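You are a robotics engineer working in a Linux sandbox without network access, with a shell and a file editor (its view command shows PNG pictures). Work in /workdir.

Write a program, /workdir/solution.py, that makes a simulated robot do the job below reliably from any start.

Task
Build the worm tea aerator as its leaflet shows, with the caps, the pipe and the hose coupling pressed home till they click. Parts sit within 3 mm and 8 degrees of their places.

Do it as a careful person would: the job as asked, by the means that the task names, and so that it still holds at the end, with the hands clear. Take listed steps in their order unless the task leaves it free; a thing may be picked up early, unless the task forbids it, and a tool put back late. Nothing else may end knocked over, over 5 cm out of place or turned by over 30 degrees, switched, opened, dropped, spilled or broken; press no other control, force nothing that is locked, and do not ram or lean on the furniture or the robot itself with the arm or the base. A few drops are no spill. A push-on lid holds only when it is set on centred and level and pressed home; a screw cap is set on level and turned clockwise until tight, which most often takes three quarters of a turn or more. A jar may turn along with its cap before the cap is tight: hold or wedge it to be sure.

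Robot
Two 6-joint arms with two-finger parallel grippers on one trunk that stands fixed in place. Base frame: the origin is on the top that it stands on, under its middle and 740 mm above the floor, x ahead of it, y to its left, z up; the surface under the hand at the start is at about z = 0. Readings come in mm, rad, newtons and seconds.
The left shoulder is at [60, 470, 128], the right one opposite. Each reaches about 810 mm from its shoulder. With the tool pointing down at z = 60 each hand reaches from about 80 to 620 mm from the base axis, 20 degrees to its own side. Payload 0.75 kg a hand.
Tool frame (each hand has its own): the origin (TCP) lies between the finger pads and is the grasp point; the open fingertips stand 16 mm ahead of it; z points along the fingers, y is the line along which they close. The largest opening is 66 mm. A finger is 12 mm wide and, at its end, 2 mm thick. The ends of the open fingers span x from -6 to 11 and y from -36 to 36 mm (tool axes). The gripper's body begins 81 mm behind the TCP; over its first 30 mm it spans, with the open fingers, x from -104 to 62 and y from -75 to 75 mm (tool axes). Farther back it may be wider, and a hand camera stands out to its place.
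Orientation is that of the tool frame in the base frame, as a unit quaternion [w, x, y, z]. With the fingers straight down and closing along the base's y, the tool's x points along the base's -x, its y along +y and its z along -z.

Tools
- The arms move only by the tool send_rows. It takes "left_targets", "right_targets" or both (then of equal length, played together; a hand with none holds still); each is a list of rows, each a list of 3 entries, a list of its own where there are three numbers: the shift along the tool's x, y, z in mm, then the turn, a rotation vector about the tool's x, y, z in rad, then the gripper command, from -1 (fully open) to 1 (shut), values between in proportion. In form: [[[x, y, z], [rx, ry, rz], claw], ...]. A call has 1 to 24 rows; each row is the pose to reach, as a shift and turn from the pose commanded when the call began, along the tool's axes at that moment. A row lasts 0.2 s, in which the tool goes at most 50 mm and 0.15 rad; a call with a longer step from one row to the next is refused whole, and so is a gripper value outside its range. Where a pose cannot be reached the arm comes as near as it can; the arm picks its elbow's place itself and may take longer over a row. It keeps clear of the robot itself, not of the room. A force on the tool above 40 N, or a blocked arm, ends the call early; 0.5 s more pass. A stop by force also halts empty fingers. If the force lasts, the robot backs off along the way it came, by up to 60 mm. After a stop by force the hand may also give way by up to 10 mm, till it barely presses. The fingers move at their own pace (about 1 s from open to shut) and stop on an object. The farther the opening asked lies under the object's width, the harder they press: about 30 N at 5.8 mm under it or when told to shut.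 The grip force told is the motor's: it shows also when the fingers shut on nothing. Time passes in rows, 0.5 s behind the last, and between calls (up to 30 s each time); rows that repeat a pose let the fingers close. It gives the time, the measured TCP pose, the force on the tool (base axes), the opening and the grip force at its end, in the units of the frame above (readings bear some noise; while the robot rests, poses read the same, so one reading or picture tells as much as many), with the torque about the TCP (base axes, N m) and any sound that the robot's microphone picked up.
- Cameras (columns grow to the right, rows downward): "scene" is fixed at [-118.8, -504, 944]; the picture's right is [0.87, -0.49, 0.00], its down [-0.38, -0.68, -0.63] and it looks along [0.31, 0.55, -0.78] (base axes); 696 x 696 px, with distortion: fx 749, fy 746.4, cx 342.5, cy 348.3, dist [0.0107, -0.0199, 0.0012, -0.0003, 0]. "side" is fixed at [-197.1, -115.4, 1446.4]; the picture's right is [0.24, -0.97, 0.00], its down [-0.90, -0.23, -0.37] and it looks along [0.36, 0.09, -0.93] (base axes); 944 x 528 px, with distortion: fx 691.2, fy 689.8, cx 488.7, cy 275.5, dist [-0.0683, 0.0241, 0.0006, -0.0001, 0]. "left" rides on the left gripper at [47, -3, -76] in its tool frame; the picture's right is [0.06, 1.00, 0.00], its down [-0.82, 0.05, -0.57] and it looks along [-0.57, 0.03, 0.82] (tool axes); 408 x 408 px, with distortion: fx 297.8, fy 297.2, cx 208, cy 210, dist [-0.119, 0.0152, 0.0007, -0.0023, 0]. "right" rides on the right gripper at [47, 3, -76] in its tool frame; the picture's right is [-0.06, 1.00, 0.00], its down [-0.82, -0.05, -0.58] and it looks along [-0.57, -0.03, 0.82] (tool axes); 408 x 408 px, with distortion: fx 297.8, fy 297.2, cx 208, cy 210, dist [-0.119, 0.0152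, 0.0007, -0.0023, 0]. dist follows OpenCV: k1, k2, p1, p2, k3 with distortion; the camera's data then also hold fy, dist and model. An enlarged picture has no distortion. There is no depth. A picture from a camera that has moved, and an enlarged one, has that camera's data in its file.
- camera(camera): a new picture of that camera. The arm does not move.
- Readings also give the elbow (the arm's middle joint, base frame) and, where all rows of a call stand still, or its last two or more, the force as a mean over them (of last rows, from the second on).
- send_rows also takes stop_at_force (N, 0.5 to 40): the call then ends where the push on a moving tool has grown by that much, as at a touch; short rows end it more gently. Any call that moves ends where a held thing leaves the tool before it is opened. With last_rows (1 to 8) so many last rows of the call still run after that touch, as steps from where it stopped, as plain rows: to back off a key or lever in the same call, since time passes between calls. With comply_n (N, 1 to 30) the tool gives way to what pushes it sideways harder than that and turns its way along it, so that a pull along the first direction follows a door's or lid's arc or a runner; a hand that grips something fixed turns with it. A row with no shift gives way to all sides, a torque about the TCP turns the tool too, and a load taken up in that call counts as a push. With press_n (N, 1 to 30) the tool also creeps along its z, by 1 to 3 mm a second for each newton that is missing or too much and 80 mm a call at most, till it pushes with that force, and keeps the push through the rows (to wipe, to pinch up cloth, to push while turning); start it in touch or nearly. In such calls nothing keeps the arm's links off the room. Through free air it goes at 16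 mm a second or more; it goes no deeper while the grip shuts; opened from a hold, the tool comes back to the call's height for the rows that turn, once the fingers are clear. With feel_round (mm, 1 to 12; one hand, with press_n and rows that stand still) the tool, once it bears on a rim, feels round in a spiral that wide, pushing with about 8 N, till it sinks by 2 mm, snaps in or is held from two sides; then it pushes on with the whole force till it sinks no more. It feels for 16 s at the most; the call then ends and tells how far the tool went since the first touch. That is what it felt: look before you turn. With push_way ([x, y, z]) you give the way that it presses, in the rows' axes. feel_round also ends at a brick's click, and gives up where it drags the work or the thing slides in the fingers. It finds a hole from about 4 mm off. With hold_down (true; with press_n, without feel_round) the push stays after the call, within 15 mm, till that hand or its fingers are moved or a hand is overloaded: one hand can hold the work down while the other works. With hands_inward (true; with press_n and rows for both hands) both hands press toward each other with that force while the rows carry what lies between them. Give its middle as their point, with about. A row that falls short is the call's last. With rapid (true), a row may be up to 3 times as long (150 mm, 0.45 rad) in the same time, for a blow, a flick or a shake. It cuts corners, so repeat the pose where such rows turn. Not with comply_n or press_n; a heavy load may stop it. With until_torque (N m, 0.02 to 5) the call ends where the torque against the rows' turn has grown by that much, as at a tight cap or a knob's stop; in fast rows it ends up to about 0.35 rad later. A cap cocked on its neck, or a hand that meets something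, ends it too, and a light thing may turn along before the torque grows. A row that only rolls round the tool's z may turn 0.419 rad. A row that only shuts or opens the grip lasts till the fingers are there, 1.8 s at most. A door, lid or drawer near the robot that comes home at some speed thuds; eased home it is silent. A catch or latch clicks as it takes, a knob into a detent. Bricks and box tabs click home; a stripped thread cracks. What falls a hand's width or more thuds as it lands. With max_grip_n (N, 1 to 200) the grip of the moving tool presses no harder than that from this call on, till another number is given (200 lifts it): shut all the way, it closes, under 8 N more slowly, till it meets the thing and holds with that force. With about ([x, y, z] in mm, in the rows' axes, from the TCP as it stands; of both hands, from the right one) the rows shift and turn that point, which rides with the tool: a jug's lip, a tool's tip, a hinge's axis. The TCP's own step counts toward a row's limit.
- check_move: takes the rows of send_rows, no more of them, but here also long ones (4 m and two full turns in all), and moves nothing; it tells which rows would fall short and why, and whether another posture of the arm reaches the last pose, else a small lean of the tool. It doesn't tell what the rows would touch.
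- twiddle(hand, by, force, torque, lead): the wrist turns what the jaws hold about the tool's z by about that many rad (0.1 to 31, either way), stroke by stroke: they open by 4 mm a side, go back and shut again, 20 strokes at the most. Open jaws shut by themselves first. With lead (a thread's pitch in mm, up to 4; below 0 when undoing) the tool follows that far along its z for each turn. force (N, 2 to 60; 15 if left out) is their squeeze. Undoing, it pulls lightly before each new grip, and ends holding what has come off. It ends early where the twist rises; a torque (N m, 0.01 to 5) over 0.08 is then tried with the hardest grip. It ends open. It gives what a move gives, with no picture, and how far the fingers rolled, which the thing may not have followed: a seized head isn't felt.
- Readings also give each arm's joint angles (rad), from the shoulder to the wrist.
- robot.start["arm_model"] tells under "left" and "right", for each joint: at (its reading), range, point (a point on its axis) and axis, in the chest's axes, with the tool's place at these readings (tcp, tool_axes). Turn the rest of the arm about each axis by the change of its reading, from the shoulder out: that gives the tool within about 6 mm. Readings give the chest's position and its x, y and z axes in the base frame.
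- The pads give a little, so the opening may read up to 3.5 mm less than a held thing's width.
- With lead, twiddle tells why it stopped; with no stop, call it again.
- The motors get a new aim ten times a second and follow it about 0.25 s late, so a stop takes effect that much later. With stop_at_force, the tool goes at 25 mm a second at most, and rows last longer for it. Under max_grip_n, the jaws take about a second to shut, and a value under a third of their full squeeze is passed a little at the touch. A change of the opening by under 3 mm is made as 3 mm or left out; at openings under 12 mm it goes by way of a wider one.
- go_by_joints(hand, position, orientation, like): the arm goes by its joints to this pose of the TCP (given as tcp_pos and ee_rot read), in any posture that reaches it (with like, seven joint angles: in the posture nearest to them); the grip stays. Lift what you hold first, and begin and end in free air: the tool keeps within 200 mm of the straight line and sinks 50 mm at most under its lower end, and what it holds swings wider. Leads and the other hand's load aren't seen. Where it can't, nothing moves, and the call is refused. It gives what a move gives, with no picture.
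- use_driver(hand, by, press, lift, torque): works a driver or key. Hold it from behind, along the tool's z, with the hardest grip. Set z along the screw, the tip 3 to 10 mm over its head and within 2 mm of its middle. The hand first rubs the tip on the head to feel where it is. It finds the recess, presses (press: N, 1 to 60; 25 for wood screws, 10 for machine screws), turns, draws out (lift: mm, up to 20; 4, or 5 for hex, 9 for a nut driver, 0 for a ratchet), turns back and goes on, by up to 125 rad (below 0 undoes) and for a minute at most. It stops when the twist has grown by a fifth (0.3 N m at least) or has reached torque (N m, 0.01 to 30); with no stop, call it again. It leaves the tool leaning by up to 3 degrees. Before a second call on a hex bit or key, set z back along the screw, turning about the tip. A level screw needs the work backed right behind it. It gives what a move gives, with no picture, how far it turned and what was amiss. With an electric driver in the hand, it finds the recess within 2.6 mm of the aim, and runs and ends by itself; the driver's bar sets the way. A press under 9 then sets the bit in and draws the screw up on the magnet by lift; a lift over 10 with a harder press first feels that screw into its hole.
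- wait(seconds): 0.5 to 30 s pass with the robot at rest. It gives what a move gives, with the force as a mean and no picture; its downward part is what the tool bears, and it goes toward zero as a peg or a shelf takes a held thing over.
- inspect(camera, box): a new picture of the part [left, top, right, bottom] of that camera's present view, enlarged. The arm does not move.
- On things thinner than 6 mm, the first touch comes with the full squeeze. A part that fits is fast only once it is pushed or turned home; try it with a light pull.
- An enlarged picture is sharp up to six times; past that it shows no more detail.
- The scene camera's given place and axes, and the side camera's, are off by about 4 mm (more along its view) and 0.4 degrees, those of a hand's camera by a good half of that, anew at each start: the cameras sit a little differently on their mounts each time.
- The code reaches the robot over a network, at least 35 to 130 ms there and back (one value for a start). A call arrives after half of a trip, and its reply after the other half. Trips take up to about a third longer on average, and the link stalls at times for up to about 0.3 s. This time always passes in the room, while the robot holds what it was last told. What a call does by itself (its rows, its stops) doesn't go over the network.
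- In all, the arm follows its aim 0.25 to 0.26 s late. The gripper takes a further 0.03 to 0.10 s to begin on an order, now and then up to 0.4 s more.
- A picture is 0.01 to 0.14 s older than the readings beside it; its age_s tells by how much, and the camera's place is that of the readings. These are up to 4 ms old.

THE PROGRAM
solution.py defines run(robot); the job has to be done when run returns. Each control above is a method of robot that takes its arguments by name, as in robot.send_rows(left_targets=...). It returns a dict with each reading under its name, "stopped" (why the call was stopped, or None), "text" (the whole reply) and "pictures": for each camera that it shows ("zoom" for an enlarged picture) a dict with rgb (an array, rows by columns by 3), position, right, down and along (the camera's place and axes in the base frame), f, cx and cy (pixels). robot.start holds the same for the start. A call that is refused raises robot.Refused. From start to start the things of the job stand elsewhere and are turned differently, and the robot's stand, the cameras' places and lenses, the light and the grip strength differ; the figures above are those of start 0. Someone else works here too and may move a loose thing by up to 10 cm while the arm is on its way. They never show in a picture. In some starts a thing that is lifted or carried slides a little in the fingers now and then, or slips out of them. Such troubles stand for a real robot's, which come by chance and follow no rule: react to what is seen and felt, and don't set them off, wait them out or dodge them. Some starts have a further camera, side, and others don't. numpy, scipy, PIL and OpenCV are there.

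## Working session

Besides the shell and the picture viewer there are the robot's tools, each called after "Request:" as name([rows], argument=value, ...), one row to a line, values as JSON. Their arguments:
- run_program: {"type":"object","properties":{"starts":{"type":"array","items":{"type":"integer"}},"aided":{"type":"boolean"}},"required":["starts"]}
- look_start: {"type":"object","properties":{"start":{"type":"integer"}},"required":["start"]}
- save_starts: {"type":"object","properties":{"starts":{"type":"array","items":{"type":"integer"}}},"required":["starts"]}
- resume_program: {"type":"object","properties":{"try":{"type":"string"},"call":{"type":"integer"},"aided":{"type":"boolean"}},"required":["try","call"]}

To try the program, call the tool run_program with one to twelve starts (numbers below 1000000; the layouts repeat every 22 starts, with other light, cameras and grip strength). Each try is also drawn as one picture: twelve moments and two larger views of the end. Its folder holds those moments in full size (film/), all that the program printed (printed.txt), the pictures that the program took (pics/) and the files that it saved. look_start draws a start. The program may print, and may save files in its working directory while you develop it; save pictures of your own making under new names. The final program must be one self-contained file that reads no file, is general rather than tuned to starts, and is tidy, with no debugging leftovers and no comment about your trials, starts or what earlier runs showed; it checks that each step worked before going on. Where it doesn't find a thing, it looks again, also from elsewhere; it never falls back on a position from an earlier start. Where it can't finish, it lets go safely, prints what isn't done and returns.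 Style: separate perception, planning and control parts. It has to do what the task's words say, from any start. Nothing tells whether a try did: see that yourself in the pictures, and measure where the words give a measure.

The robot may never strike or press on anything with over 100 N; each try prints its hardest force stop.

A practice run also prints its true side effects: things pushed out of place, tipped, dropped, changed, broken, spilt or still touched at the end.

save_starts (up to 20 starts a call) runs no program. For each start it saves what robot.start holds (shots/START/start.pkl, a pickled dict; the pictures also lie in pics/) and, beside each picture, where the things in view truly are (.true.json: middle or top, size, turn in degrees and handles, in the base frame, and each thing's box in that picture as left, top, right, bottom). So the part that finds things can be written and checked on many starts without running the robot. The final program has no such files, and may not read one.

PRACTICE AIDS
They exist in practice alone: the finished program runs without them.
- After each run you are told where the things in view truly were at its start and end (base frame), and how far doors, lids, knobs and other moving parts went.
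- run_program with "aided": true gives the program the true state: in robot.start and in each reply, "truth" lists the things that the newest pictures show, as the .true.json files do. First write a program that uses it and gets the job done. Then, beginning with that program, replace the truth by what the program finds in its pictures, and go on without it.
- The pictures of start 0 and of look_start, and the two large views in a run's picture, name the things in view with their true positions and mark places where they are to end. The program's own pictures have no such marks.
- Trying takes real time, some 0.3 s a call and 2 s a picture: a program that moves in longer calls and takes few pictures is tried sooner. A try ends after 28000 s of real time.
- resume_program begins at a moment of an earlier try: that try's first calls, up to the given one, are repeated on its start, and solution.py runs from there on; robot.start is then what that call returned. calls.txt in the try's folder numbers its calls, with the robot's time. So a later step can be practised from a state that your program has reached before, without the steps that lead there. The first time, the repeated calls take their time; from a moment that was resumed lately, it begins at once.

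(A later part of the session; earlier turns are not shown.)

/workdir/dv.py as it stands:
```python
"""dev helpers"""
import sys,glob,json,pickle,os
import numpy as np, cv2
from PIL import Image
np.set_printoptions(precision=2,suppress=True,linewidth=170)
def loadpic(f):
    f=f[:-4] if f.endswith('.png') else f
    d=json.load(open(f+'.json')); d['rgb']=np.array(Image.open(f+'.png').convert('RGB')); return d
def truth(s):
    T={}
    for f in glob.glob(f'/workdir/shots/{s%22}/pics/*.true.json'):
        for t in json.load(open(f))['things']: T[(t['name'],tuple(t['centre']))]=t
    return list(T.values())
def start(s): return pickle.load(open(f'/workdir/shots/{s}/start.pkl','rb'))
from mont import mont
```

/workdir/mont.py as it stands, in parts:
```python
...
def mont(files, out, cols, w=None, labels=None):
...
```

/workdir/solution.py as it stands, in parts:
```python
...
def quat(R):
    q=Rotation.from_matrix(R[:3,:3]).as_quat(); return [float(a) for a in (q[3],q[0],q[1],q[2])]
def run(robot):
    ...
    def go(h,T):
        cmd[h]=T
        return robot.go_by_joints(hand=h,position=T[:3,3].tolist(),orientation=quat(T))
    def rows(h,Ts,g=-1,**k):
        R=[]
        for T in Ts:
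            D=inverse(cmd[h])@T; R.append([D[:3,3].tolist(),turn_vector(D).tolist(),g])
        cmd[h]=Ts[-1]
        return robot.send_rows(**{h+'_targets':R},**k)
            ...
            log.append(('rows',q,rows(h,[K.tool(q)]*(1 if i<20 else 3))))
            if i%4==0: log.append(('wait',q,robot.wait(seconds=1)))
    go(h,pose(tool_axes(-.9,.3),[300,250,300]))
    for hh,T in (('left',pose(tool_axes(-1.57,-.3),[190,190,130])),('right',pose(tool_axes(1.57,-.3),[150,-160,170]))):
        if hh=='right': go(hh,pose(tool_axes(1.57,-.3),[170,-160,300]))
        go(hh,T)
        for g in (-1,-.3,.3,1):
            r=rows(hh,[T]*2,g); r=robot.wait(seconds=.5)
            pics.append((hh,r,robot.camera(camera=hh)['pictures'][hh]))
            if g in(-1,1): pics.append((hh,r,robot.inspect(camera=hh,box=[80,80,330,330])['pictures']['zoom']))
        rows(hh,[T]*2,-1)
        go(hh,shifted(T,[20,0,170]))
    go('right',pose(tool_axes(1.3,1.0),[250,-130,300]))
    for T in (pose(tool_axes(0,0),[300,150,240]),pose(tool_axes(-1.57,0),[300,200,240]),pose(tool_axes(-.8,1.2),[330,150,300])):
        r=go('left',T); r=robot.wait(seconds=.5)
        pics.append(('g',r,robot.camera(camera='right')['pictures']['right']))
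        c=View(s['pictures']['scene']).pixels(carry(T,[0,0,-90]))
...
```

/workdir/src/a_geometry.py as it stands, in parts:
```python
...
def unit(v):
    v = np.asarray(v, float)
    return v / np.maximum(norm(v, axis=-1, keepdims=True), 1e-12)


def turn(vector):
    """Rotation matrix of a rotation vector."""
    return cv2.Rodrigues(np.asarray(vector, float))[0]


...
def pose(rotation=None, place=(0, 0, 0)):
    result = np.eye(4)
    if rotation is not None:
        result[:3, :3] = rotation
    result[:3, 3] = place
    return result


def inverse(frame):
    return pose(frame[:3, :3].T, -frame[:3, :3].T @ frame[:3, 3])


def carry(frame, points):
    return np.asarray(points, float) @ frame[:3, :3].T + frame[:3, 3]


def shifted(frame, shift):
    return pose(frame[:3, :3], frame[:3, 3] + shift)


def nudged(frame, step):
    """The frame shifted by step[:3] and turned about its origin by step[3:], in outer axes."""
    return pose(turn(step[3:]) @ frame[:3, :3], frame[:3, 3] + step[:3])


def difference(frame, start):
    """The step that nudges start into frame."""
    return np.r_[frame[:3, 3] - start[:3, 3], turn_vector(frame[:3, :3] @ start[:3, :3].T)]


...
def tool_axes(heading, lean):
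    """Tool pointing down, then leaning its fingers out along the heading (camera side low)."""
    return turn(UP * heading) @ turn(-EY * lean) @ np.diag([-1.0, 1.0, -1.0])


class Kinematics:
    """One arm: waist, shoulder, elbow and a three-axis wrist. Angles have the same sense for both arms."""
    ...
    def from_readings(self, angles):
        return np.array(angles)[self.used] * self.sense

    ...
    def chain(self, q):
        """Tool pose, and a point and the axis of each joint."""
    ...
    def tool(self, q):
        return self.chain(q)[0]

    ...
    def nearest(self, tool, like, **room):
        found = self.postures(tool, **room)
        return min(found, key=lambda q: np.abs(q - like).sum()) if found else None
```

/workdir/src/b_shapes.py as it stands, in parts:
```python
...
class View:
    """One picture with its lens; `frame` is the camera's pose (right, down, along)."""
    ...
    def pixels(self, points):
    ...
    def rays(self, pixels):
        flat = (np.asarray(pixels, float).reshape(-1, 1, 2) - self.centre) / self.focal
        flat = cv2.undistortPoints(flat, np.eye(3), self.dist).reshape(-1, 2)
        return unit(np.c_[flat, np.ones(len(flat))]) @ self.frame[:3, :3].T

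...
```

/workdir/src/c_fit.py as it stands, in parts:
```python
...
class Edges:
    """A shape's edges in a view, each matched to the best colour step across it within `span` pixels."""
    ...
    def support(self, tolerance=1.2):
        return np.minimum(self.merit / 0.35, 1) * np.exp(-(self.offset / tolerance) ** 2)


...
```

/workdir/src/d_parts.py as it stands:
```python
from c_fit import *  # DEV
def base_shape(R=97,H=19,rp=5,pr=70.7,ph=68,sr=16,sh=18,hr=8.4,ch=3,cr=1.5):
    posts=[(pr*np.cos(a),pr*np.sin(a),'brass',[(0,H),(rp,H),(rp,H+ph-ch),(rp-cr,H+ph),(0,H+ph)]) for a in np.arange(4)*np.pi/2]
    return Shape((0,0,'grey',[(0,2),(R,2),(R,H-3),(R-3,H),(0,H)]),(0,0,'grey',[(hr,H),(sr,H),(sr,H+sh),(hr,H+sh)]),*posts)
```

Request:
run_program(starts=[44])

```text
start 44: the program crashed; ended at 166 s after 145 calls; force stops 0; side effects: none; picture: runs/005_start44/film.png
truly, at the start (base frame, mm): rubber gasket middle [288.0, 501.0, 6.0], turned -148.0 degrees; air stone middle [408.0, 496.0, 23.0], turned 101.0 degrees; rubber gasket middle [448.0, 339.0, 6.0], turned 68.0 degrees; air stone middle [357.0, 367.0, 32.0], turned -16.0 degrees; rubber gasket middle [444.0, 432.0, 6.0], turned 148.0 degrees; air stone middle [355.0, 490.0, 23.0], turned -20.0 degrees; rubber gasket middle [352.0, 243.0, 15.0], turned -11.0 degrees; air stone middle [285.0, 373.0, 32.0], turned -68.0 degrees; spacer collar middle [434.0, -76.0, 11.0], turned 46.0 degrees; mesh basket middle [328.0, -175.0, 49.0], turned -157.0 degrees; basket lid middle [205.0, -207.0, 18.0], turned -79.0 degrees; stone cap middle [201.0, 436.0, 9.0], turned -139.0 degrees; stone cap middle [196.0, 386.0, 9.0], turned -156.0 degrees; stone cap middle [202.0, 271.0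, 9.0], turned 20.0 degrees; stone cap middle [226.0, 317.0, 18.0], turned 77.0 degrees; air pipe middle [368.0, -271.0, 92.0], turned -90.0 degrees
truly, at the end (base frame, mm): rubber gasket middle [288.0, 501.0, 6.0], turned -148.0 degrees; air stone middle [408.0, 496.0, 23.0], turned 101.0 degrees; rubber gasket middle [448.0, 339.0, 6.0], turned 68.0 degrees; air stone middle [357.0, 367.0, 32.0], turned -16.0 degrees; rubber gasket middle [444.0, 432.0, 6.0], turned 148.0 degrees; air stone middle [355.0, 490.0, 23.0], turned -20.0 degrees; rubber gasket middle [352.0, 243.0, 15.0], turned -11.0 degrees; air stone middle [285.0, 373.0, 32.0], turned -68.0 degrees; spacer collar middle [434.0, -76.0, 11.0], turned 46.0 degrees; mesh basket middle [328.0, -175.0, 49.0], turned -157.0 degrees; basket lid middle [205.0, -207.0, 18.0], turned -79.0 degrees; stone cap middle [201.0, 436.0, 9.0], turned -139.0 degrees; stone cap middle [196.0, 386.0, 9.0], turned -156.0 degrees; stone cap middle [202.0, 271.0, 9.0], turned 20.0 degrees; stone cap middle [226.0, 317.0, 18.0], turned 77.0 degrees; air pipe middle [368.0, -271.0, 92.0], turned -90.0 degrees
Traceback (most recent call last):
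  File "solution.py", line 38, in run
    go(hh,shifted(T,[20,0,170]))
    ~~^^^^^^^^^^^^^^^^^^^^^^^^^^
  File "solution.py", line 12, in go
    return robot.go_by_joints(hand=h,position=T[:3,3].tolist(),orientation=quat(T))
           ~~~~~~~~~~~~~~~~~~^^^^^^^^^^^^^^^^^^^^^^^^^^^^^^^^^^^^^^^^^^^^^^^^^^^^^^
Refused: it found no way there; nothing moved
```

```bash
cd /workdir; cat > srv.py <<'E'
from meas import *
D=pickle.load(open('runs/005_start44/log.pkl','rb')); K=Kinematics(D['start']['arm_model']['left'],np.array([0,0,128.]))
def rd(r,h='left'):
    w,x,y,z=r[h+'_ee_rot']; return pose(Rotation.from_quat([x,y,z,w]).as_matrix(),r[h+'_tcp_pos'])
if __name__=='__main__':
  prev=None
  for n,q,r in D['log'][:36]:
    m=K.nearest(rd(r),q,margin=0,spare=0)
    if prev is not None: print(n,r['time_s'],'err',np.degrees(m-q),'moved',np.degrees(m-prev),'F',r['left_wrist_force'])
    prev=m
  mont([p[2]['rgb'] for p in D['pics'][:6]],'tmp/a.png',3,408)
  mont([p[2]['rgb'] for p in D['pics'][12:]],'tmp/b.png',3,450)
  print([p[1][p[0]+'_finger_gap'] for p in D['pics'][:12]])
E
python3 srv.py
```

```text
Traceback (most recent call last):
  File "/workdir/srv.py", line 2, in <module>
    D=pickle.load(open('runs/005_start44/log.pkl','rb')); K=Kinematics(D['start']['arm_model']['left'],np.array([0,0,128.]))
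                  ~~~~^^^^^^^^^^^^^^^^^^^^^^^^^^^^^^^^^
FileNotFoundError: [Errno 2] No such file or directory: 'runs/005_start44/log.pkl'
```

View /workdir/tmp/a.png

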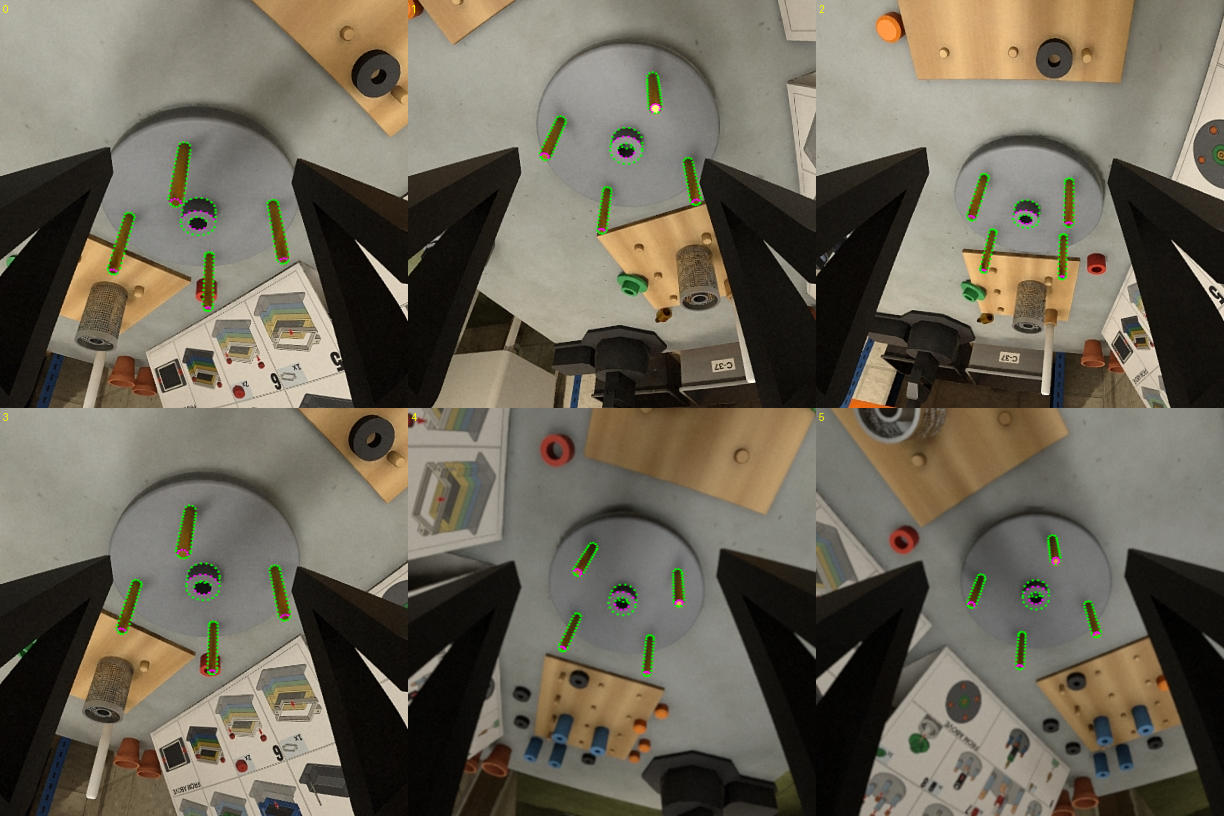

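View /workdir/tmp/b.png

```text
The path /workdir/tmp/b.png does not exist. Please provide a valid path.
```

```bash
cd /workdir; python3 - <<'E'
s=open('solution.py').read()
s=s.replace("""        cmd[h]=T
        return robot.go_by_joints(hand=h,position=T[:3,3].tolist(),orientation=quat(T))
""","""        try:
            r=robot.go_by_joints(hand=h,position=T[:3,3].tolist(),orientation=quat(T)); cmd[h]=T
            return r
        except robot.Refused as e:
            print('refused',h,T[:3,3],e)
            d=difference(T,cmd[h]); n=int(max(norm(d[:3])/30,norm(d[3:])/.12))+1
            r=rows(h,[nudged(cmd[h],d*(i+1)/n) for i in range(n)]); print(r['stopped']); return r
""")
s=s.replace("go(hh,shifted(T,[20,0,170]))","go(hh,shifted(T,[20,0,170])); hh=='left' and go(hh,pose(tool_axes(0,0),[300,330,280]))")
open('solution.py','w').write(s)
E
sed -i 's/005_start44/006_start44/' srv.py
```

```text
(no output)
```

Request:
run_program(starts=[44])

```text
start 44: the program ran to its end; ended at 181 s after 160 calls; force stops 0; side effects: none; picture: runs/006_start44/film.png
truly, at the start (base frame, mm): rubber gasket middle [288.0, 501.0, 6.0], turned -148.0 degrees; air stone middle [408.0, 496.0, 23.0], turned 101.0 degrees; rubber gasket middle [448.0, 339.0, 6.0], turned 68.0 degrees; air stone middle [357.0, 367.0, 32.0], turned -16.0 degrees; rubber gasket middle [444.0, 432.0, 6.0], turned 148.0 degrees; air stone middle [355.0, 490.0, 23.0], turned -20.0 degrees; rubber gasket middle [352.0, 243.0, 15.0], turned -11.0 degrees; air stone middle [285.0, 373.0, 32.0], turned -68.0 degrees; spacer collar middle [434.0, -76.0, 11.0], turned 46.0 degrees; mesh basket middle [328.0, -175.0, 49.0], turned -157.0 degrees; basket lid middle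 [205.0, -207.0, 18.0], turned -79.0 degrees; stone cap middle [201.0, 436.0, 9.0], turned -139.0 degrees; stone cap middle [196.0, 386.0, 9.0], turned -156.0 degrees; stone cap middle [202.0, 271.0, 9.0], turned 20.0 degrees; stone cap middle [226.0, 317.0, 18.0], turned 77.0 degrees; air pipe middle [368.0, -271.0, 92.0], turned -90.0 degrees
truly, at the end (base frame, mm): rubber gasket middle [288.0, 501.0, 6.0], turned -148.0 degrees; air stone middle [408.0, 496.0, 23.0], turned 101.0 degrees; rubber gasket middle [448.0, 339.0, 6.0], turned 68.0 degrees; air stone middle [357.0, 367.0, 32.0], turned -16.0 degrees; rubber gasket middle [444.0, 432.0, 6.0], turned 148.0 degrees; air stone middle [355.0, 490.0, 23.0], turned -20.0 degrees; rubber gasket middle [352.0, 243.0, 15.0], turned -11.0 degrees; air stone middle [285.0, 373.0, 32.0], turned -68.0 degrees; spacer collar middle [434.0, -76.0, 11.0], turned 46.0 degrees; mesh basket middle [328.0, -175.0, 49.0], turned -157.0 degrees; basket lid middle [205.0, -207.0, 18.0], turned -79.0 degrees; stone cap middle [201.0, 436.0, 9.0], turned -139.0 degrees; stone cap middle [196.0, 386.0, 9.0], turned -156.0 degrees; stone cap middle [202.0, 271.0, 9.0], turned 20.0 degrees; stone cap middle [226.0, 317.0, 18.0], turned 77.0 degrees; air pipe middle [368.0, -271.0, 92.0], turned -90.0 degrees
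refused right [ 170. -160.  340.] it found no way there; nothing moved
None
```

```bash
cd /workdir; python3 srv.py
```

```text
wait 4.0 err [-0.1   0.34  0.76 -0.01  0.43  0.04] moved [ 0.07  0.04 -0.1  -0.16 -0.11  0.31] F [-4.7, 6.8, -0.6]
wait 5.6 err [-0.12  0.34  0.77  0.07  0.32 -0.02] moved [-0.02  0.    0.01  0.09 -0.11 -0.06] F [-4.1, 5.0, 0.0]
wait 9.2 err [-0.06  0.42  0.62 -0.1   0.34  0.12] moved [ 0.06  0.08 -0.16 -0.17  0.02  0.14] F [-4.3, 4.5, 0.8]
rows 10.1 err [-0.18  0.08  0.43  0.16 -0.15 -0.07] moved [ 0.02  0.32  0.05 -0.66  0.14  0.12] F [-0.8, 1.7, 1.3]
wait 11.7 err [-0.1   0.12  0.41  0.03 -0.08  0.07] moved [ 0.08  0.05 -0.02 -0.13  0.07  0.14] F [-1.3, 1.4, 1.1]
rows 12.5 err [ 0.12  0.17  0.28 -0.3   0.09  0.05] moved [-0.03  0.32  0.06  0.15 -0.    0.26] F [0.6, 0.1, 3.9]
rows 13.3 err [ 0.01  0.66  0.73  0.4   0.35 -0.35] moved [-0.37  0.08 -0.01  1.25  0.16 -0.78] F [-2.2, 4.4, -2.6]
rows 14.2 err [ 0.18  0.97  0.79  0.27 -0.55 -0.09] moved [-0.03 -0.06  0.07 -0.36 -0.11  0.9 ] F [2.2, -3.1, -1.2]
rows 15.0 err [0.05 1.78 0.96 0.11 0.   0.13] moved [-1.05 -0.74  0.06 -0.42  0.36  0.12] F [-0.1, -0.6, -5.0]
wait 16.6 err [0.04 1.8  0.76 0.12 0.19 0.12] moved [-0.01  0.02 -0.2   0.    0.18 -0.01] F [0.8, -0.9, -5.3]
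rows 17.4 err [-0.06  1.94  0.77 -0.14  0.15 -0.27] moved [ 1.2  -0.33 -0.21  1.28  0.13 -0.15] F [0.6, -0.7, -5.5]
rows 18.2 err [ 0.09  1.97  0.54  0.28  0.44 -0.03] moved [ 0.   -0.73  0.    0.14 -0.9  -0.53] F [2.2, -4.2, -2.5]
rows 19.1 err [0.05 1.75 0.53 0.23 0.15 0.13] moved [ 0.03 -0.18 -0.04 -0.25 -0.24 -0.27] F [4.7, -8.0, -1.7]
rows 19.9 err [-0.18  0.33  0.36  0.32 -0.26  0.09] moved [ 0.09  0.08  0.11 -0.7   0.11 -0.33] F [-1.6, 3.3, 0.8]
wait 21.5 err [-0.16  0.4   0.37  0.23  0.04  0.09] moved [ 0.02  0.07  0.01 -0.09  0.3   0.01] F [-1.6, 3.8, -0.1]
rows 22.3 err [-0.21  0.95  0.01  0.28  0.41 -0.06] moved [ 0.29  0.03  0.25  0.06 -0.65 -0.22] F [3.8, -4.9, 3.4]
rows 23.2 err [-0.03  0.49  0.71  0.1   0.04  0.21] moved [ 0.08  0.25 -0.21 -0.93 -0.07  0.11] F [-5.8, 7.7, -3.7]
rows 24.0 err [ 0.03  0.26  1.06 -0.43 -0.26  0.37] moved [ 0.07  0.65 -0.74 -0.11  0.63  0.17] F [-6.4, 7.9, -2.2]
rows 24.8 err [ 0.29  0.42  0.41 -0.62  0.09  0.71] moved [-0.16  0.78 -0.09  0.56 -0.1  -0.48] F [-0.3, 1.6, 2.0]
wait 26.4 err [ 0.28  0.45  0.44 -0.65  0.05  0.82] moved [-0.01  0.03  0.03 -0.03 -0.05  0.11] F [-0.4, 0.7, 3.3]
rows 27.2 err [ 0.18  0.93  0.15 -0.15  0.1   0.12] moved [-0.11 -0.05  0.47  0.54 -1.16 -1.07] F [3.4, -4.8, 3.0]
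rows 28.1 err [-0.14  0.52  0.52  0.04  0.35  0.05] moved [ 0.07  0.12 -0.1   0.07  0.85  0.83] F [-4.6, 7.0, -2.7]
rows 28.9 err [-0.16  0.46  0.65  0.04 -0.27  0.05] moved [ 0.25 -0.04  0.19 -0.25  0.23 -1.27] F [-0.3, -1.7, 0.1]
rows 29.8 err [ 0.08  0.63  1.36  0.    0.02 -0.4 ] moved [ 0.02  0.02 -0.18  0.19 -0.32  0.83] F [-1.4, 3.3, -1.2]
wait 31.4 err [ 0.08  0.65  1.27  0.04  0.01 -0.32] moved [-0.    0.02 -0.09  0.04 -0.01  0.09] F [-1.4, 2.7, -0.8]
rows 32.2 err [ 0.24  0.24  0.48 -0.17 -0.01  0.35] moved [ 0.01 -0.01  0.44 -0.02 -0.6  -0.09] F [1.8, -1.6, 2.7]
rows 33.0 err [ 0.01  0.58  1.05 -0.02 -0.12 -0.25] moved [ 0.42 -0.    0.09  0.12 -0.03  0.52] F [0.2, 0.1, -0.4]
rows 33.8 err [ 0.19  0.72  1.16 -0.23  0.26  0.01] moved [-0.05 -0.   -0.23 -0.   -0.16  0.91] F [-2.5, 3.4, -2.9]
rows 35.1 err [-0.12  1.47  1.17  0.03 -0.21  0.04] moved [ 0.12 -0.58 -1.46  0.51  1.67 -0.67] F [0.0, -0.9, -5.3]
wait 36.7 err [-0.15  1.43  1.07  0.18 -0.14 -0.21] moved [-0.03 -0.04 -0.1   0.15  0.07 -0.26] F [0.4, -1.0, -5.0]
rows 37.9 err [0.29 0.63 0.75 0.02 0.17 0.11] moved [-0.37 -0.04 -0.21 -0.77 -0.23  0.9 ] F [-0.1, 0.6, 0.6]
rows 39.1 err [0.33 0.45 0.1  0.02 0.39 0.51] moved [-0.18  0.1  -0.11 -0.67 -0.14 -0.24] F [-0.3, 0.1, 2.5]
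rows 40.4 err [ 0.3   1.34  0.39 -0.29  0.36  0.27] moved [-0.02 -0.03  0.02  0.84 -0.08 -0.05] F [1.7, -1.6, -0.7]
rows 41.6 err [ 0.11  1.36  0.29 -0.04 -0.03  0.24] moved [ 0.01 -0.06  0.32  0.32 -0.21 -0.68] F [2.3, -4.3, -0.5]
wait 43.2 err [ 0.11  1.32  0.35 -0.04 -0.05  0.24] moved [ 0.   -0.04  0.06 -0.   -0.02  0.  ] F [2.5, -3.0, -1.1]
[66.0, 66.0, 43.0, 23.0, 0.0, 0.0, 66.0, 66.0, 43.0, 23.0, 0.0, 0.0]
```

View /workdir/tmp/a.png

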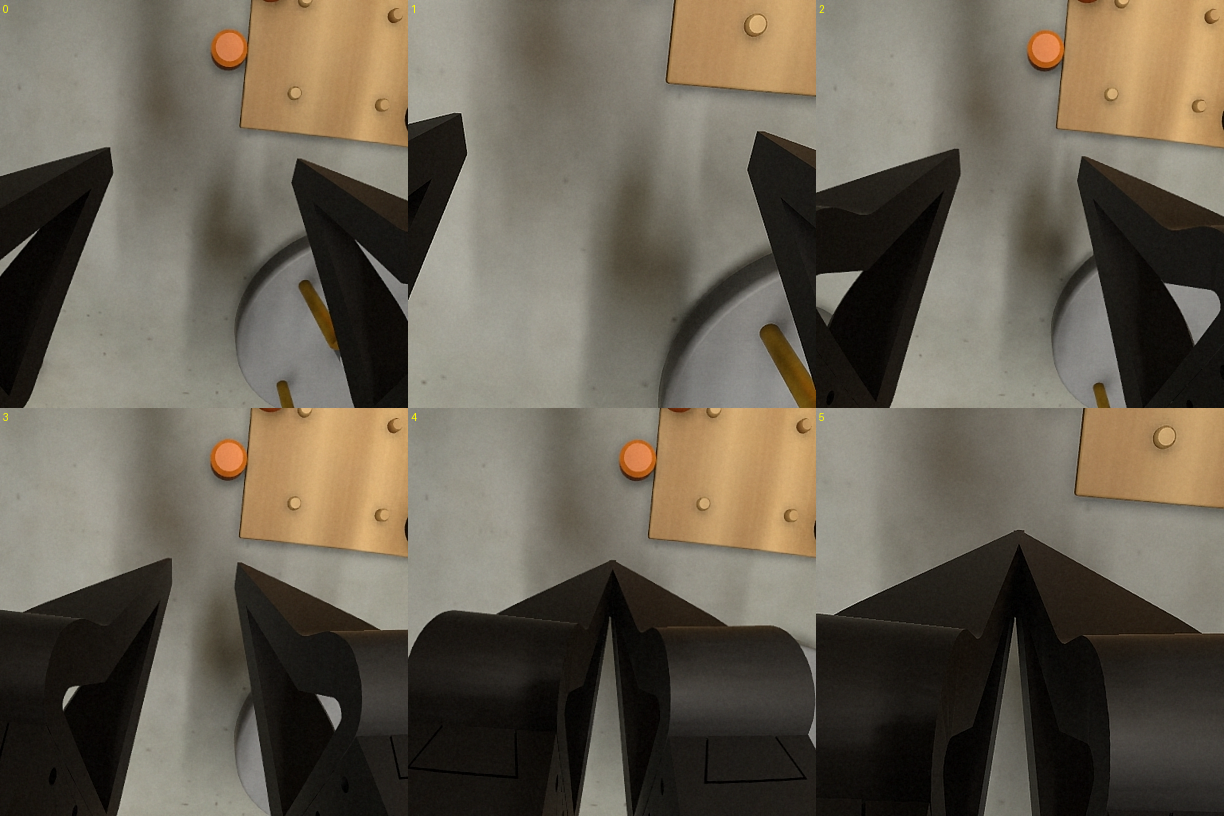

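View /workdir/tmp/b.png

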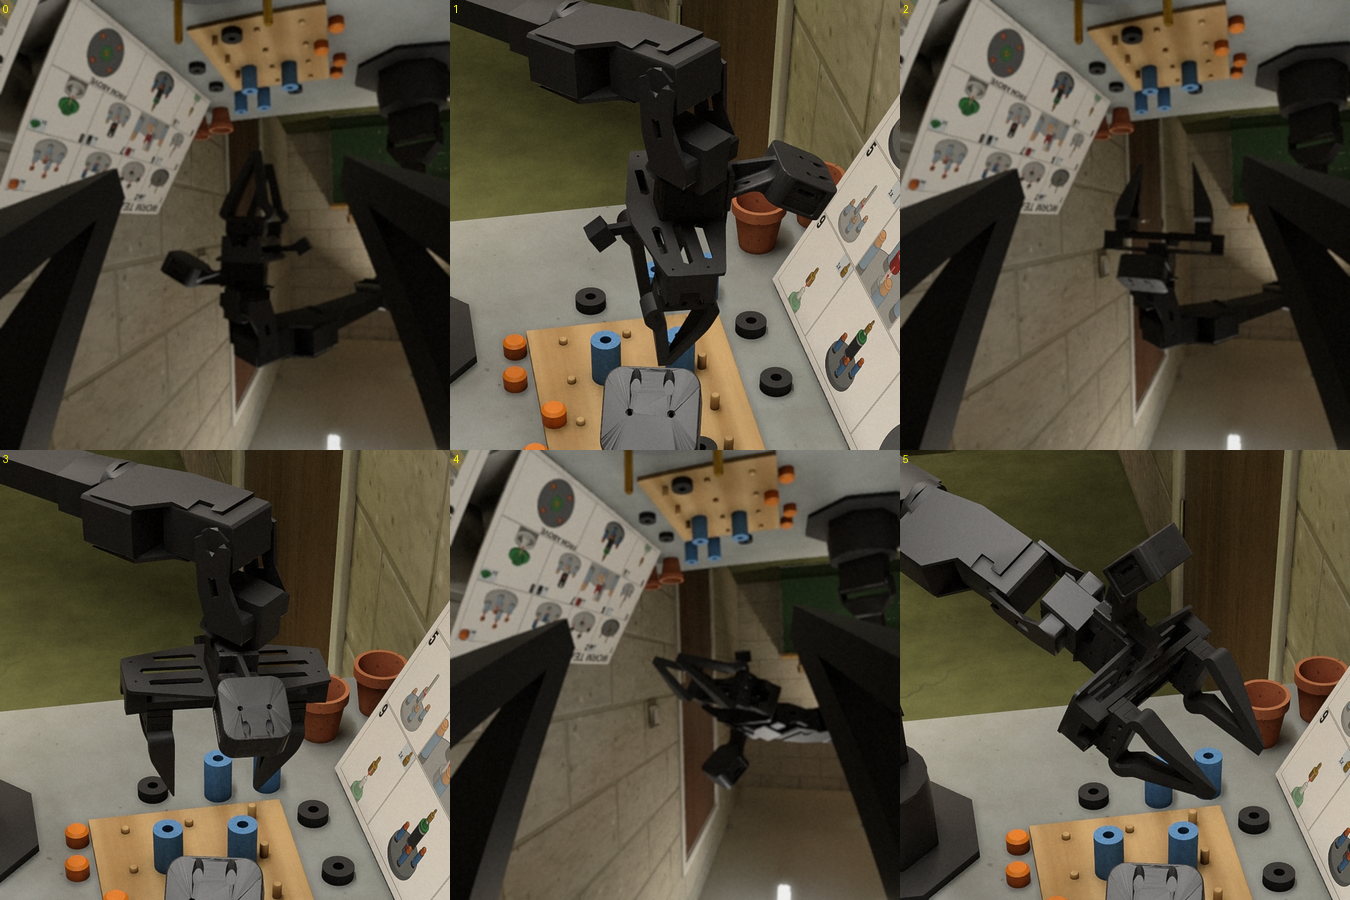

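```bash
cd /workdir; cat > srv2.py <<'E'
from srv import *
img=np.full((600,1200,3),255,np.uint8)
prev=None; k=0
for n,q,r in D['log']:
    m=(K.nearest(rd(r),q,margin=0,spare=0)+K.from_readings(r['left_joint angles']))/2
    if n=='go': k+=1
    if n=='rows':
        for j in range(6):
            x=np.degrees(q-prev)[j]; y=np.degrees(m-prev)[j]
            ox,oy=200+400*(j%3),150+300*(j//3)
            cv2.circle(img,(int(ox+x*60),int(oy-y*60)),2,(255,0,0) if k==1 else (0,0,255),-1)
    prev=m
for j in range(6):
    ox,oy=200+400*(j%3),150+300*(j//3)
    for t in range(-3,4): cv2.line(img,(ox+t*60,oy-140),(ox+t*60,oy+140),(0,0,0) if t==0 else (210,210,210)); abs(t)<3 and cv2.line(img,(ox-190,oy+t*60),(ox+190,oy+t*60),(0,0,0) if t==0 else (210,210,210))
Image.fromarray(img).save('tmp/a.png')
E
python3 srv2.py; python3 - <<'E'
from srv import *
ims=[]
for i in (0,3):
    im=cv2.resize(np.clip(255*(D['pics'][i][2]['rgb'][130:]/255.)**.55,0,255).astype(np.uint8),None,fx=2.5,fy=2.5,interpolation=cv2.INTER_CUBIC)
    for x in range(0,408,50): cv2.putText(im,str(x),(int(x*2.5),12),0,.4,(255,0,0)); cv2.line(im,(int(x*2.5),0),(int(x*2.5),700),(255,0,0))
    for y in range(150,408,50): cv2.putText(im,str(y),(2,int((y-130)*2.5)),0,.4,(255,0,0)); cv2.line(im,(0,int((y-130)*2.5)),(1020,int((y-130)*2.5)),(255,0,0))
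    ims.append(im)
mont(ims,'tmp/b.png',1)
E
```

```text
(no output)
```

View /workdir/tmp/a.png

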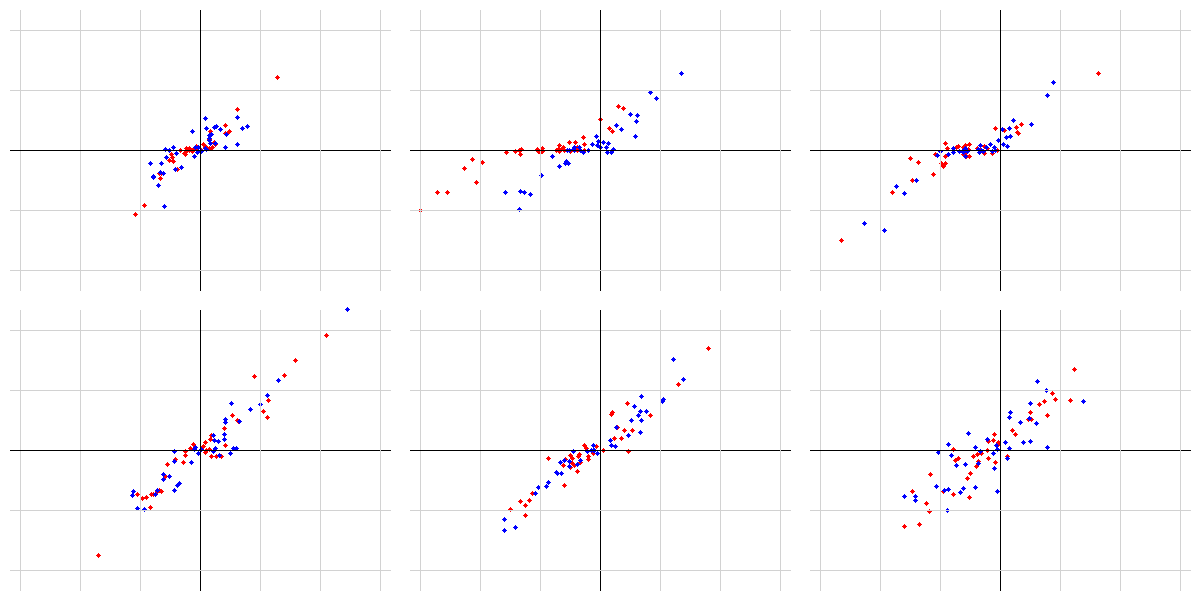

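View /workdir/tmp/b.png

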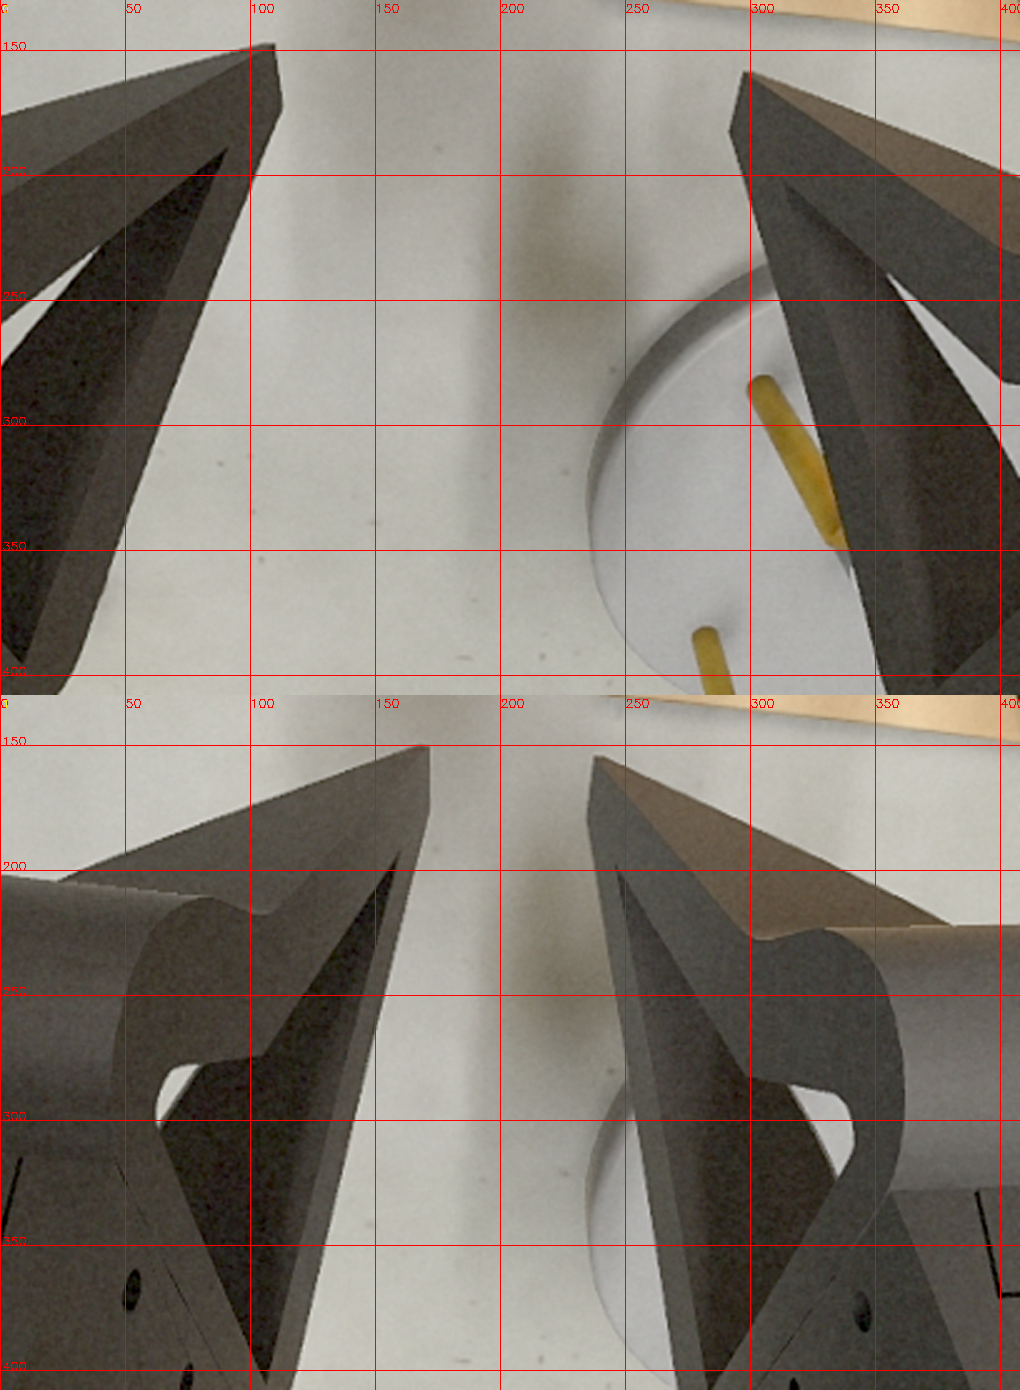

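```bash
cd /workdir; cat > fing.py <<'E'
from srv import *
class Wire:
    paints=['black']
    def __init__(s,gap,x):
        s.segs=[]
        A=np.array([x[0],0,x[1]]);B=np.array([x[2],0,x[3]]);Dd=np.array([x[4],x[5],-35]);A2=np.array([x[6],x[7],16]);E=np.array([x[8],x[9],-20])
        for side in(-1,1):
            f=lambda p:(p+[0,gap/2,0])*[1,side,1]
            s.segs+=[(f(A),f(B),np.array([0,-side,0.])),(f(B),f(Dd),np.array([0,-side,0.])),(f(A2),f(E),unit([1,side*.5,.5]))]
    def edges(s,eye,sp):
        o=[]
        for k,(a,b,n) in enumerate(s.segs):
            m=[8,40,25][k%3]; t=np.linspace(.15,.85,m)[:,None] if k%3==0 else np.linspace(.06,1,m)[:,None]
            o.append(np.c_[a+(b-a)*t,np.tile(np.r_[unit(b-a),n],(m,1))])
        o=np.concatenate(o); return o[:,:3],o[:,3:6],o[:,6:],np.ones(len(o),bool),np.zeros(len(o),int)
MN={'left':pose(turn([-0.4906,-0.4612,1.4593]),[47.1,-2.9,-76.2]),'right':pose(turn([-0.4692,-0.4985,1.5736]),[47.1,3,-76.3])}
x=np.array([6,16,-4,16,-20,2,6,2,20,14.])
G=[[(View(p[2],MN[p[0]]),p[1][p[0]+'_finger_gap']) for p in D['pics'][a:a+4]] for a in (0,6)]
for s in range(20):
    st=start(s)
    for h in MN: G.append([(View(st['pictures'][h],MN[h]),66)])
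T=[np.eye(4) for g in G]; firm=np.diag([1/2.5**2]*3+[1/.003**2]*3)
for it,span in enumerate((25,20,15,10,6,4,3,2,2)):
    H=np.eye(10)*.01; b=np.zeros(10); sc=[]
    for k,g in enumerate(G):
        Hk=np.zeros((16,16)); bk=np.zeros(16)
        for v,gap in g:
            e=Edges(v,Wire(gap,x),T[k],span)
            if not e.count: continue
            P0=Wire(gap,x).edges(0,0)[0]; idx=[np.argmin(norm(P0-p,axis=1)) for p in e.points]
            f=lambda z:((v.pixels(carry(nudged(T[k],z[10:]),Wire(gap,x+z[:10]).edges(0,0)[0][idx]))-e.found)*e.across).sum(1)
            r=f(np.zeros(16)); J=np.array([(f(u*1e-3)-r)/1e-3 for u in np.eye(16)]).T
            w=e.merit**2/(1+(r/span*2)**2)**2*4/span**2*(5 if k<2 else 1); Hk+=J.T@(J*w[:,None]); bk-=J.T@(r*w); sc.append(e.support().mean())
        Hk[10:,10:]+=firm; bk[10:]+=firm@difference(np.eye(4),T[k]); g.__class__
        S=Hk[:10,10:]@np.linalg.inv(Hk[10:,10:]); H+=Hk[:10,:10]-S@Hk[10:,:10]; b+=bk[:10]-S@bk[10:]; G[k]=g; T[k]=(T[k],Hk,bk)
    dx=np.linalg.solve(H,b); x+=dx
    T=[nudged(t,np.linalg.solve(Hk[10:,10:],bk[10:]-Hk[10:,:10]@dx)) for t,Hk,bk in T]
print(x,np.array(sc)); d=np.array([difference(t,np.eye(4)) for t in T]); print(d[:2],d.mean(0),d.std(0),np.abs(d).max(0))
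# knuckle
v,gap=G[0][2]; v.frame=inverse(T[0])@v.frame
for a,b in (((80,210),(328,223)),((46,280),(361,297)),((106,218),(303,226)),((55,330),(350,340))):
    ra,rb=v.rays([a,b]); print([ (t,(v.eye+ra*(-(11.5+t)-v.eye[1])/ra[1]).round(1),(v.eye+rb*((11.5+t)-v.eye[1])/rb[1]).round(1)) for t in (3,)])
E
python3 fing.py
```

```text
[  6.    15.52  -1.72  15.64 -20.01   5.08   7.96   2.15  15.25  17.49] [0.99 0.96 0.99 0.97 0.97 0.96 0.98 0.97 0.96 0.91 0.98 0.98 0.97 0.99 0.97 0.96 0.91 0.98 0.95 0.99 0.97 0.97 0.96 0.97 0.97 0.99 0.98 0.98 0.98 0.97 0.97 0.98 0.95
 0.96 0.95 0.97 0.96 0.97 0.9  0.99 0.97 0.99 0.96 0.97 0.95 0.97 0.98 0.97]
[[-3.91 -1.44  4.39  0.   -0.    0.  ]
 [ 1.88  0.59 -3.82 -0.01  0.   -0.01]] [-0.   -0.24 -0.   -0.    0.    0.  ] [2.15 1.57 2.68 0.   0.   0.  ] [4.76 3.72 6.76 0.01 0.   0.01]
[(3, array([ 31.7, -14.5, -54.8]), array([ 29.6,  14.5, -52.1]))]
[(3, array([ 30.8, -14.5, -64.1]), array([ 28.9,  14.5, -63. ]))]
[(3, array([ 25.3, -14.5, -47.5]), array([ 24. ,  14.5, -45.4]))]
[(3, array([ 25.5, -14.5, -65.5]), array([ 24.1,  14.5, -64.8]))]
```

```bash
cd /workdir; cat > body.py <<'E'
from srv import *
off=np.radians([0.64,0.28,-0.06,-0.72,2.32,-0.6]); offr=np.radians([1.27,0.54,0.,-2.12,-1.,0.84])
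def box(c,h,tilt=0):
    return np.array(c)+np.array(list(itertools.product(*[(-a,a) for a in h])))@turn(EY*tilt).T
def finger(gap,s):
    return np.array([(x,s*(gap/2+t),z) for x,t,z in [(-3,0,16),(7,0,16),(-3,2,16),(7,2,16),(-24,2,-50),(24,2,-50),(-24,24,-50),(24,28,-50)]])
def hulls(gap):
    return [finger(gap,1),finger(gap,-1),box((4,gap/2+16,-65),(28,15,17)),box((4,-gap/2-16,-65),(28,15,17)),box((0,0,-96),(26,75,15)),box((53,0,-85),(10,10,10),-.6),
      box((-84,0,-112),(22,23,15),.44),box((-45,0,-125),(25,15,10)),box((0,0,-160),(30,30,55))]
ims=[]
Kr=Kinematics(D['start']['arm_model']['right'],np.array([0,0,128.]))
for i in (13,15,17):
    _,r,p=D['pics'][i]; v=View(p); v.frame=shifted(v.frame,[2.5,6,0]); q=K.from_readings(r['left_joint angles']); T=K.tool(q+off)
    im=np.clip(255*(v.rgb/255.)**.6,0,255).astype(np.uint8)
    for H in hulls(66):
        px=v.pixels(carry(T,H)).astype(np.int32); cv2.polylines(im,[cv2.convexHull(px)],True,(0,255,0),1,cv2.LINE_AA)
    ims.append(im[60:600,90:670])
mont(ims,'tmp/a.png',3)
E
python3 body.py
```

```text
(no output)
```

View /workdir/tmp/a.png

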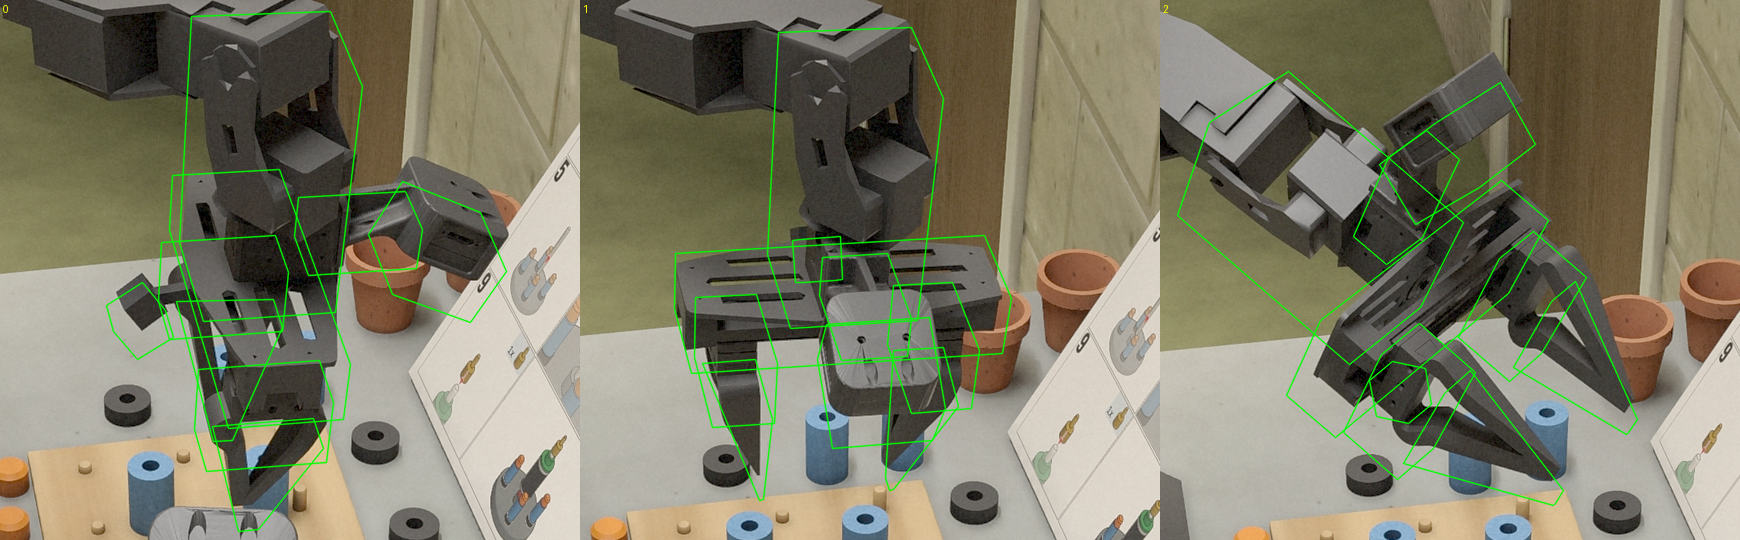

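```bash
cd /workdir
cat > srv3.py <<'E'
from srv import *
def torque(K,q):
    T,P,A=K.chain(q)
    cs=[(P[1]+.7*(P[2]-P[1]),.8,2),(P[2]+.4*(P[3]-P[2]),.8,3),(P[2]+.85*(P[3]-P[2]),.32,4),(carry(T,[0,0,-155]),.4,5),(carry(T,[-22,0,-100]),.6,6)]
    return np.array([sum(A[j]@np.cross(c-P[j],[0,0,-9.81*m/1000]) for c,m,n in cs if n>j) for j in range(6)])
rows=[]
def add(K,h,q,r,prev):
    m=(K.nearest(rd(r,h),q,margin=0,spare=0)+K.from_readings(r[h+'_joint angles']))/2
    T,P,A=K.chain(m); tau=np.cross(A,T[:3,3]-P)/1000@r[h+'_wrist_force']+A@r[h+'_ft_torque']
    rows.append((q-m,tau,torque(K,m),(m-prev) if prev is not None else 0*m)); return m
prev=None
for n,q,r in D['log']: prev=add(K,'left',q,r,prev)
n1=len(rows)
for s in (0,22,44):
    E=pickle.load(open(f'runs/004_start{s}/log.pkl','rb'))
    for h in('left','right'):
        Kh=Kinematics(E['start']['arm_model'][h],np.array([0,0,128.])); prev=None
        for l in E['log']:
            if l['h']==h: prev=add(Kh,h,l['q'],l['r2'],prev)
e,tau,g,mv=[np.array(a) for a in zip(*rows)]
for j in range(6):
    X=np.c_[e[:,j],g[:,j],np.ones(len(e))]; c=np.linalg.lstsq(X,tau[:,j],rcond=None)[0]
    print(j,'tau=',c,'res',np.std(X@c-tau[:,j]).round(2),np.std(tau[:,j]).round(2))
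    for nm,sl in (('small',slice(0,n1)),('big',slice(n1,None))):
      for sg in(1,-1):
        ok=mv[sl,j]*sg>np.radians(.35); X=np.c_[np.ones(ok.sum()),g[sl,j][ok]]; y=np.degrees(e[sl,j][ok]); c=np.linalg.solve(X.T@X+np.diag([0,.5]),X.T@y)
        print('     ',nm,sg,ok.sum(),'lag',c.round(3),'res %.2f'%np.std(X@c-y),'g %.1f'%g[sl,j][ok].mean())
E
python3 srv3.py
```

```text
0 tau= [-12.04   0.    -0.02] res 0.27 0.28
      small 1 11 lag [0. 0.] res 0.23 g 0.0
      small -1 11 lag [-0.15  0.  ] res 0.19 g 0.0
      big 1 51 lag [0.12 0.  ] res 0.08 g 0.0
      big -1 55 lag [-0.1  0. ] res 0.09 g 0.0
1 tau= [ 2.49  0.06 -0.13] res 0.84 0.85
      small 1 11 lag [ 0.14 -0.06] res 0.10 g 4.6
      small -1 11 lag [-0.12 -0.2 ] res 0.17 g 4.6
      big 1 59 lag [ 0.09 -0.05] res 0.15 g 8.2
      big -1 49 lag [-0.25 -0.18] res 0.12 g 6.5
2 tau= [-282.82   -1.65    5.83] res 1.18 2.27
      small 1 10 lag [-0.5   0.08] res 0.21 g 4.9
      small -1 9 lag [-0.47 -0.09] res 0.18 g 4.9
      big 1 57 lag [ 1.06 -0.23] res 0.16 g 4.8
      big -1 57 lag [-0.16 -0.14] res 0.16 g 4.7
3 tau= [-12.89  -0.36   0.  ] res 0.11 0.12
      small 1 20 lag [ 0.13 -0.01] res 0.20 g -0.0
      small -1 24 lag [-0.04 -0.01] res 0.17 g -0.0
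      big 1 51 lag [ 0.12 -0.3 ] res 0.12 g -0.0
      big -1 51 lag [-0.18 -0.41] res 0.16 g 0.1
4 tau= [75.01 -0.51  0.24] res 1.44 1.48
      small 1 20 lag [ 0.05 -0.13] res 0.21 g 0.4
      small -1 18 lag [-0.3   0.02] res 0.14 g 0.4
      big 1 57 lag [ 0.18 -0.16] res 0.17 g 0.1
      big -1 57 lag [-0.24 -0.03] res 0.16 g 0.2
5 tau= [-1.78 -0.18 -0.  ] res 0.04 0.04
      small 1 20 lag [-0.07  0.  ] res 0.26 g 0.0
      small -1 22 lag [-0.2  -0.01] res 0.36 g 0.0
      big 1 50 lag [ 0.2  -0.04] res 0.14 g 0.0
      big -1 63 lag [-0.19 -0.09] res 0.20 g -0.0
```

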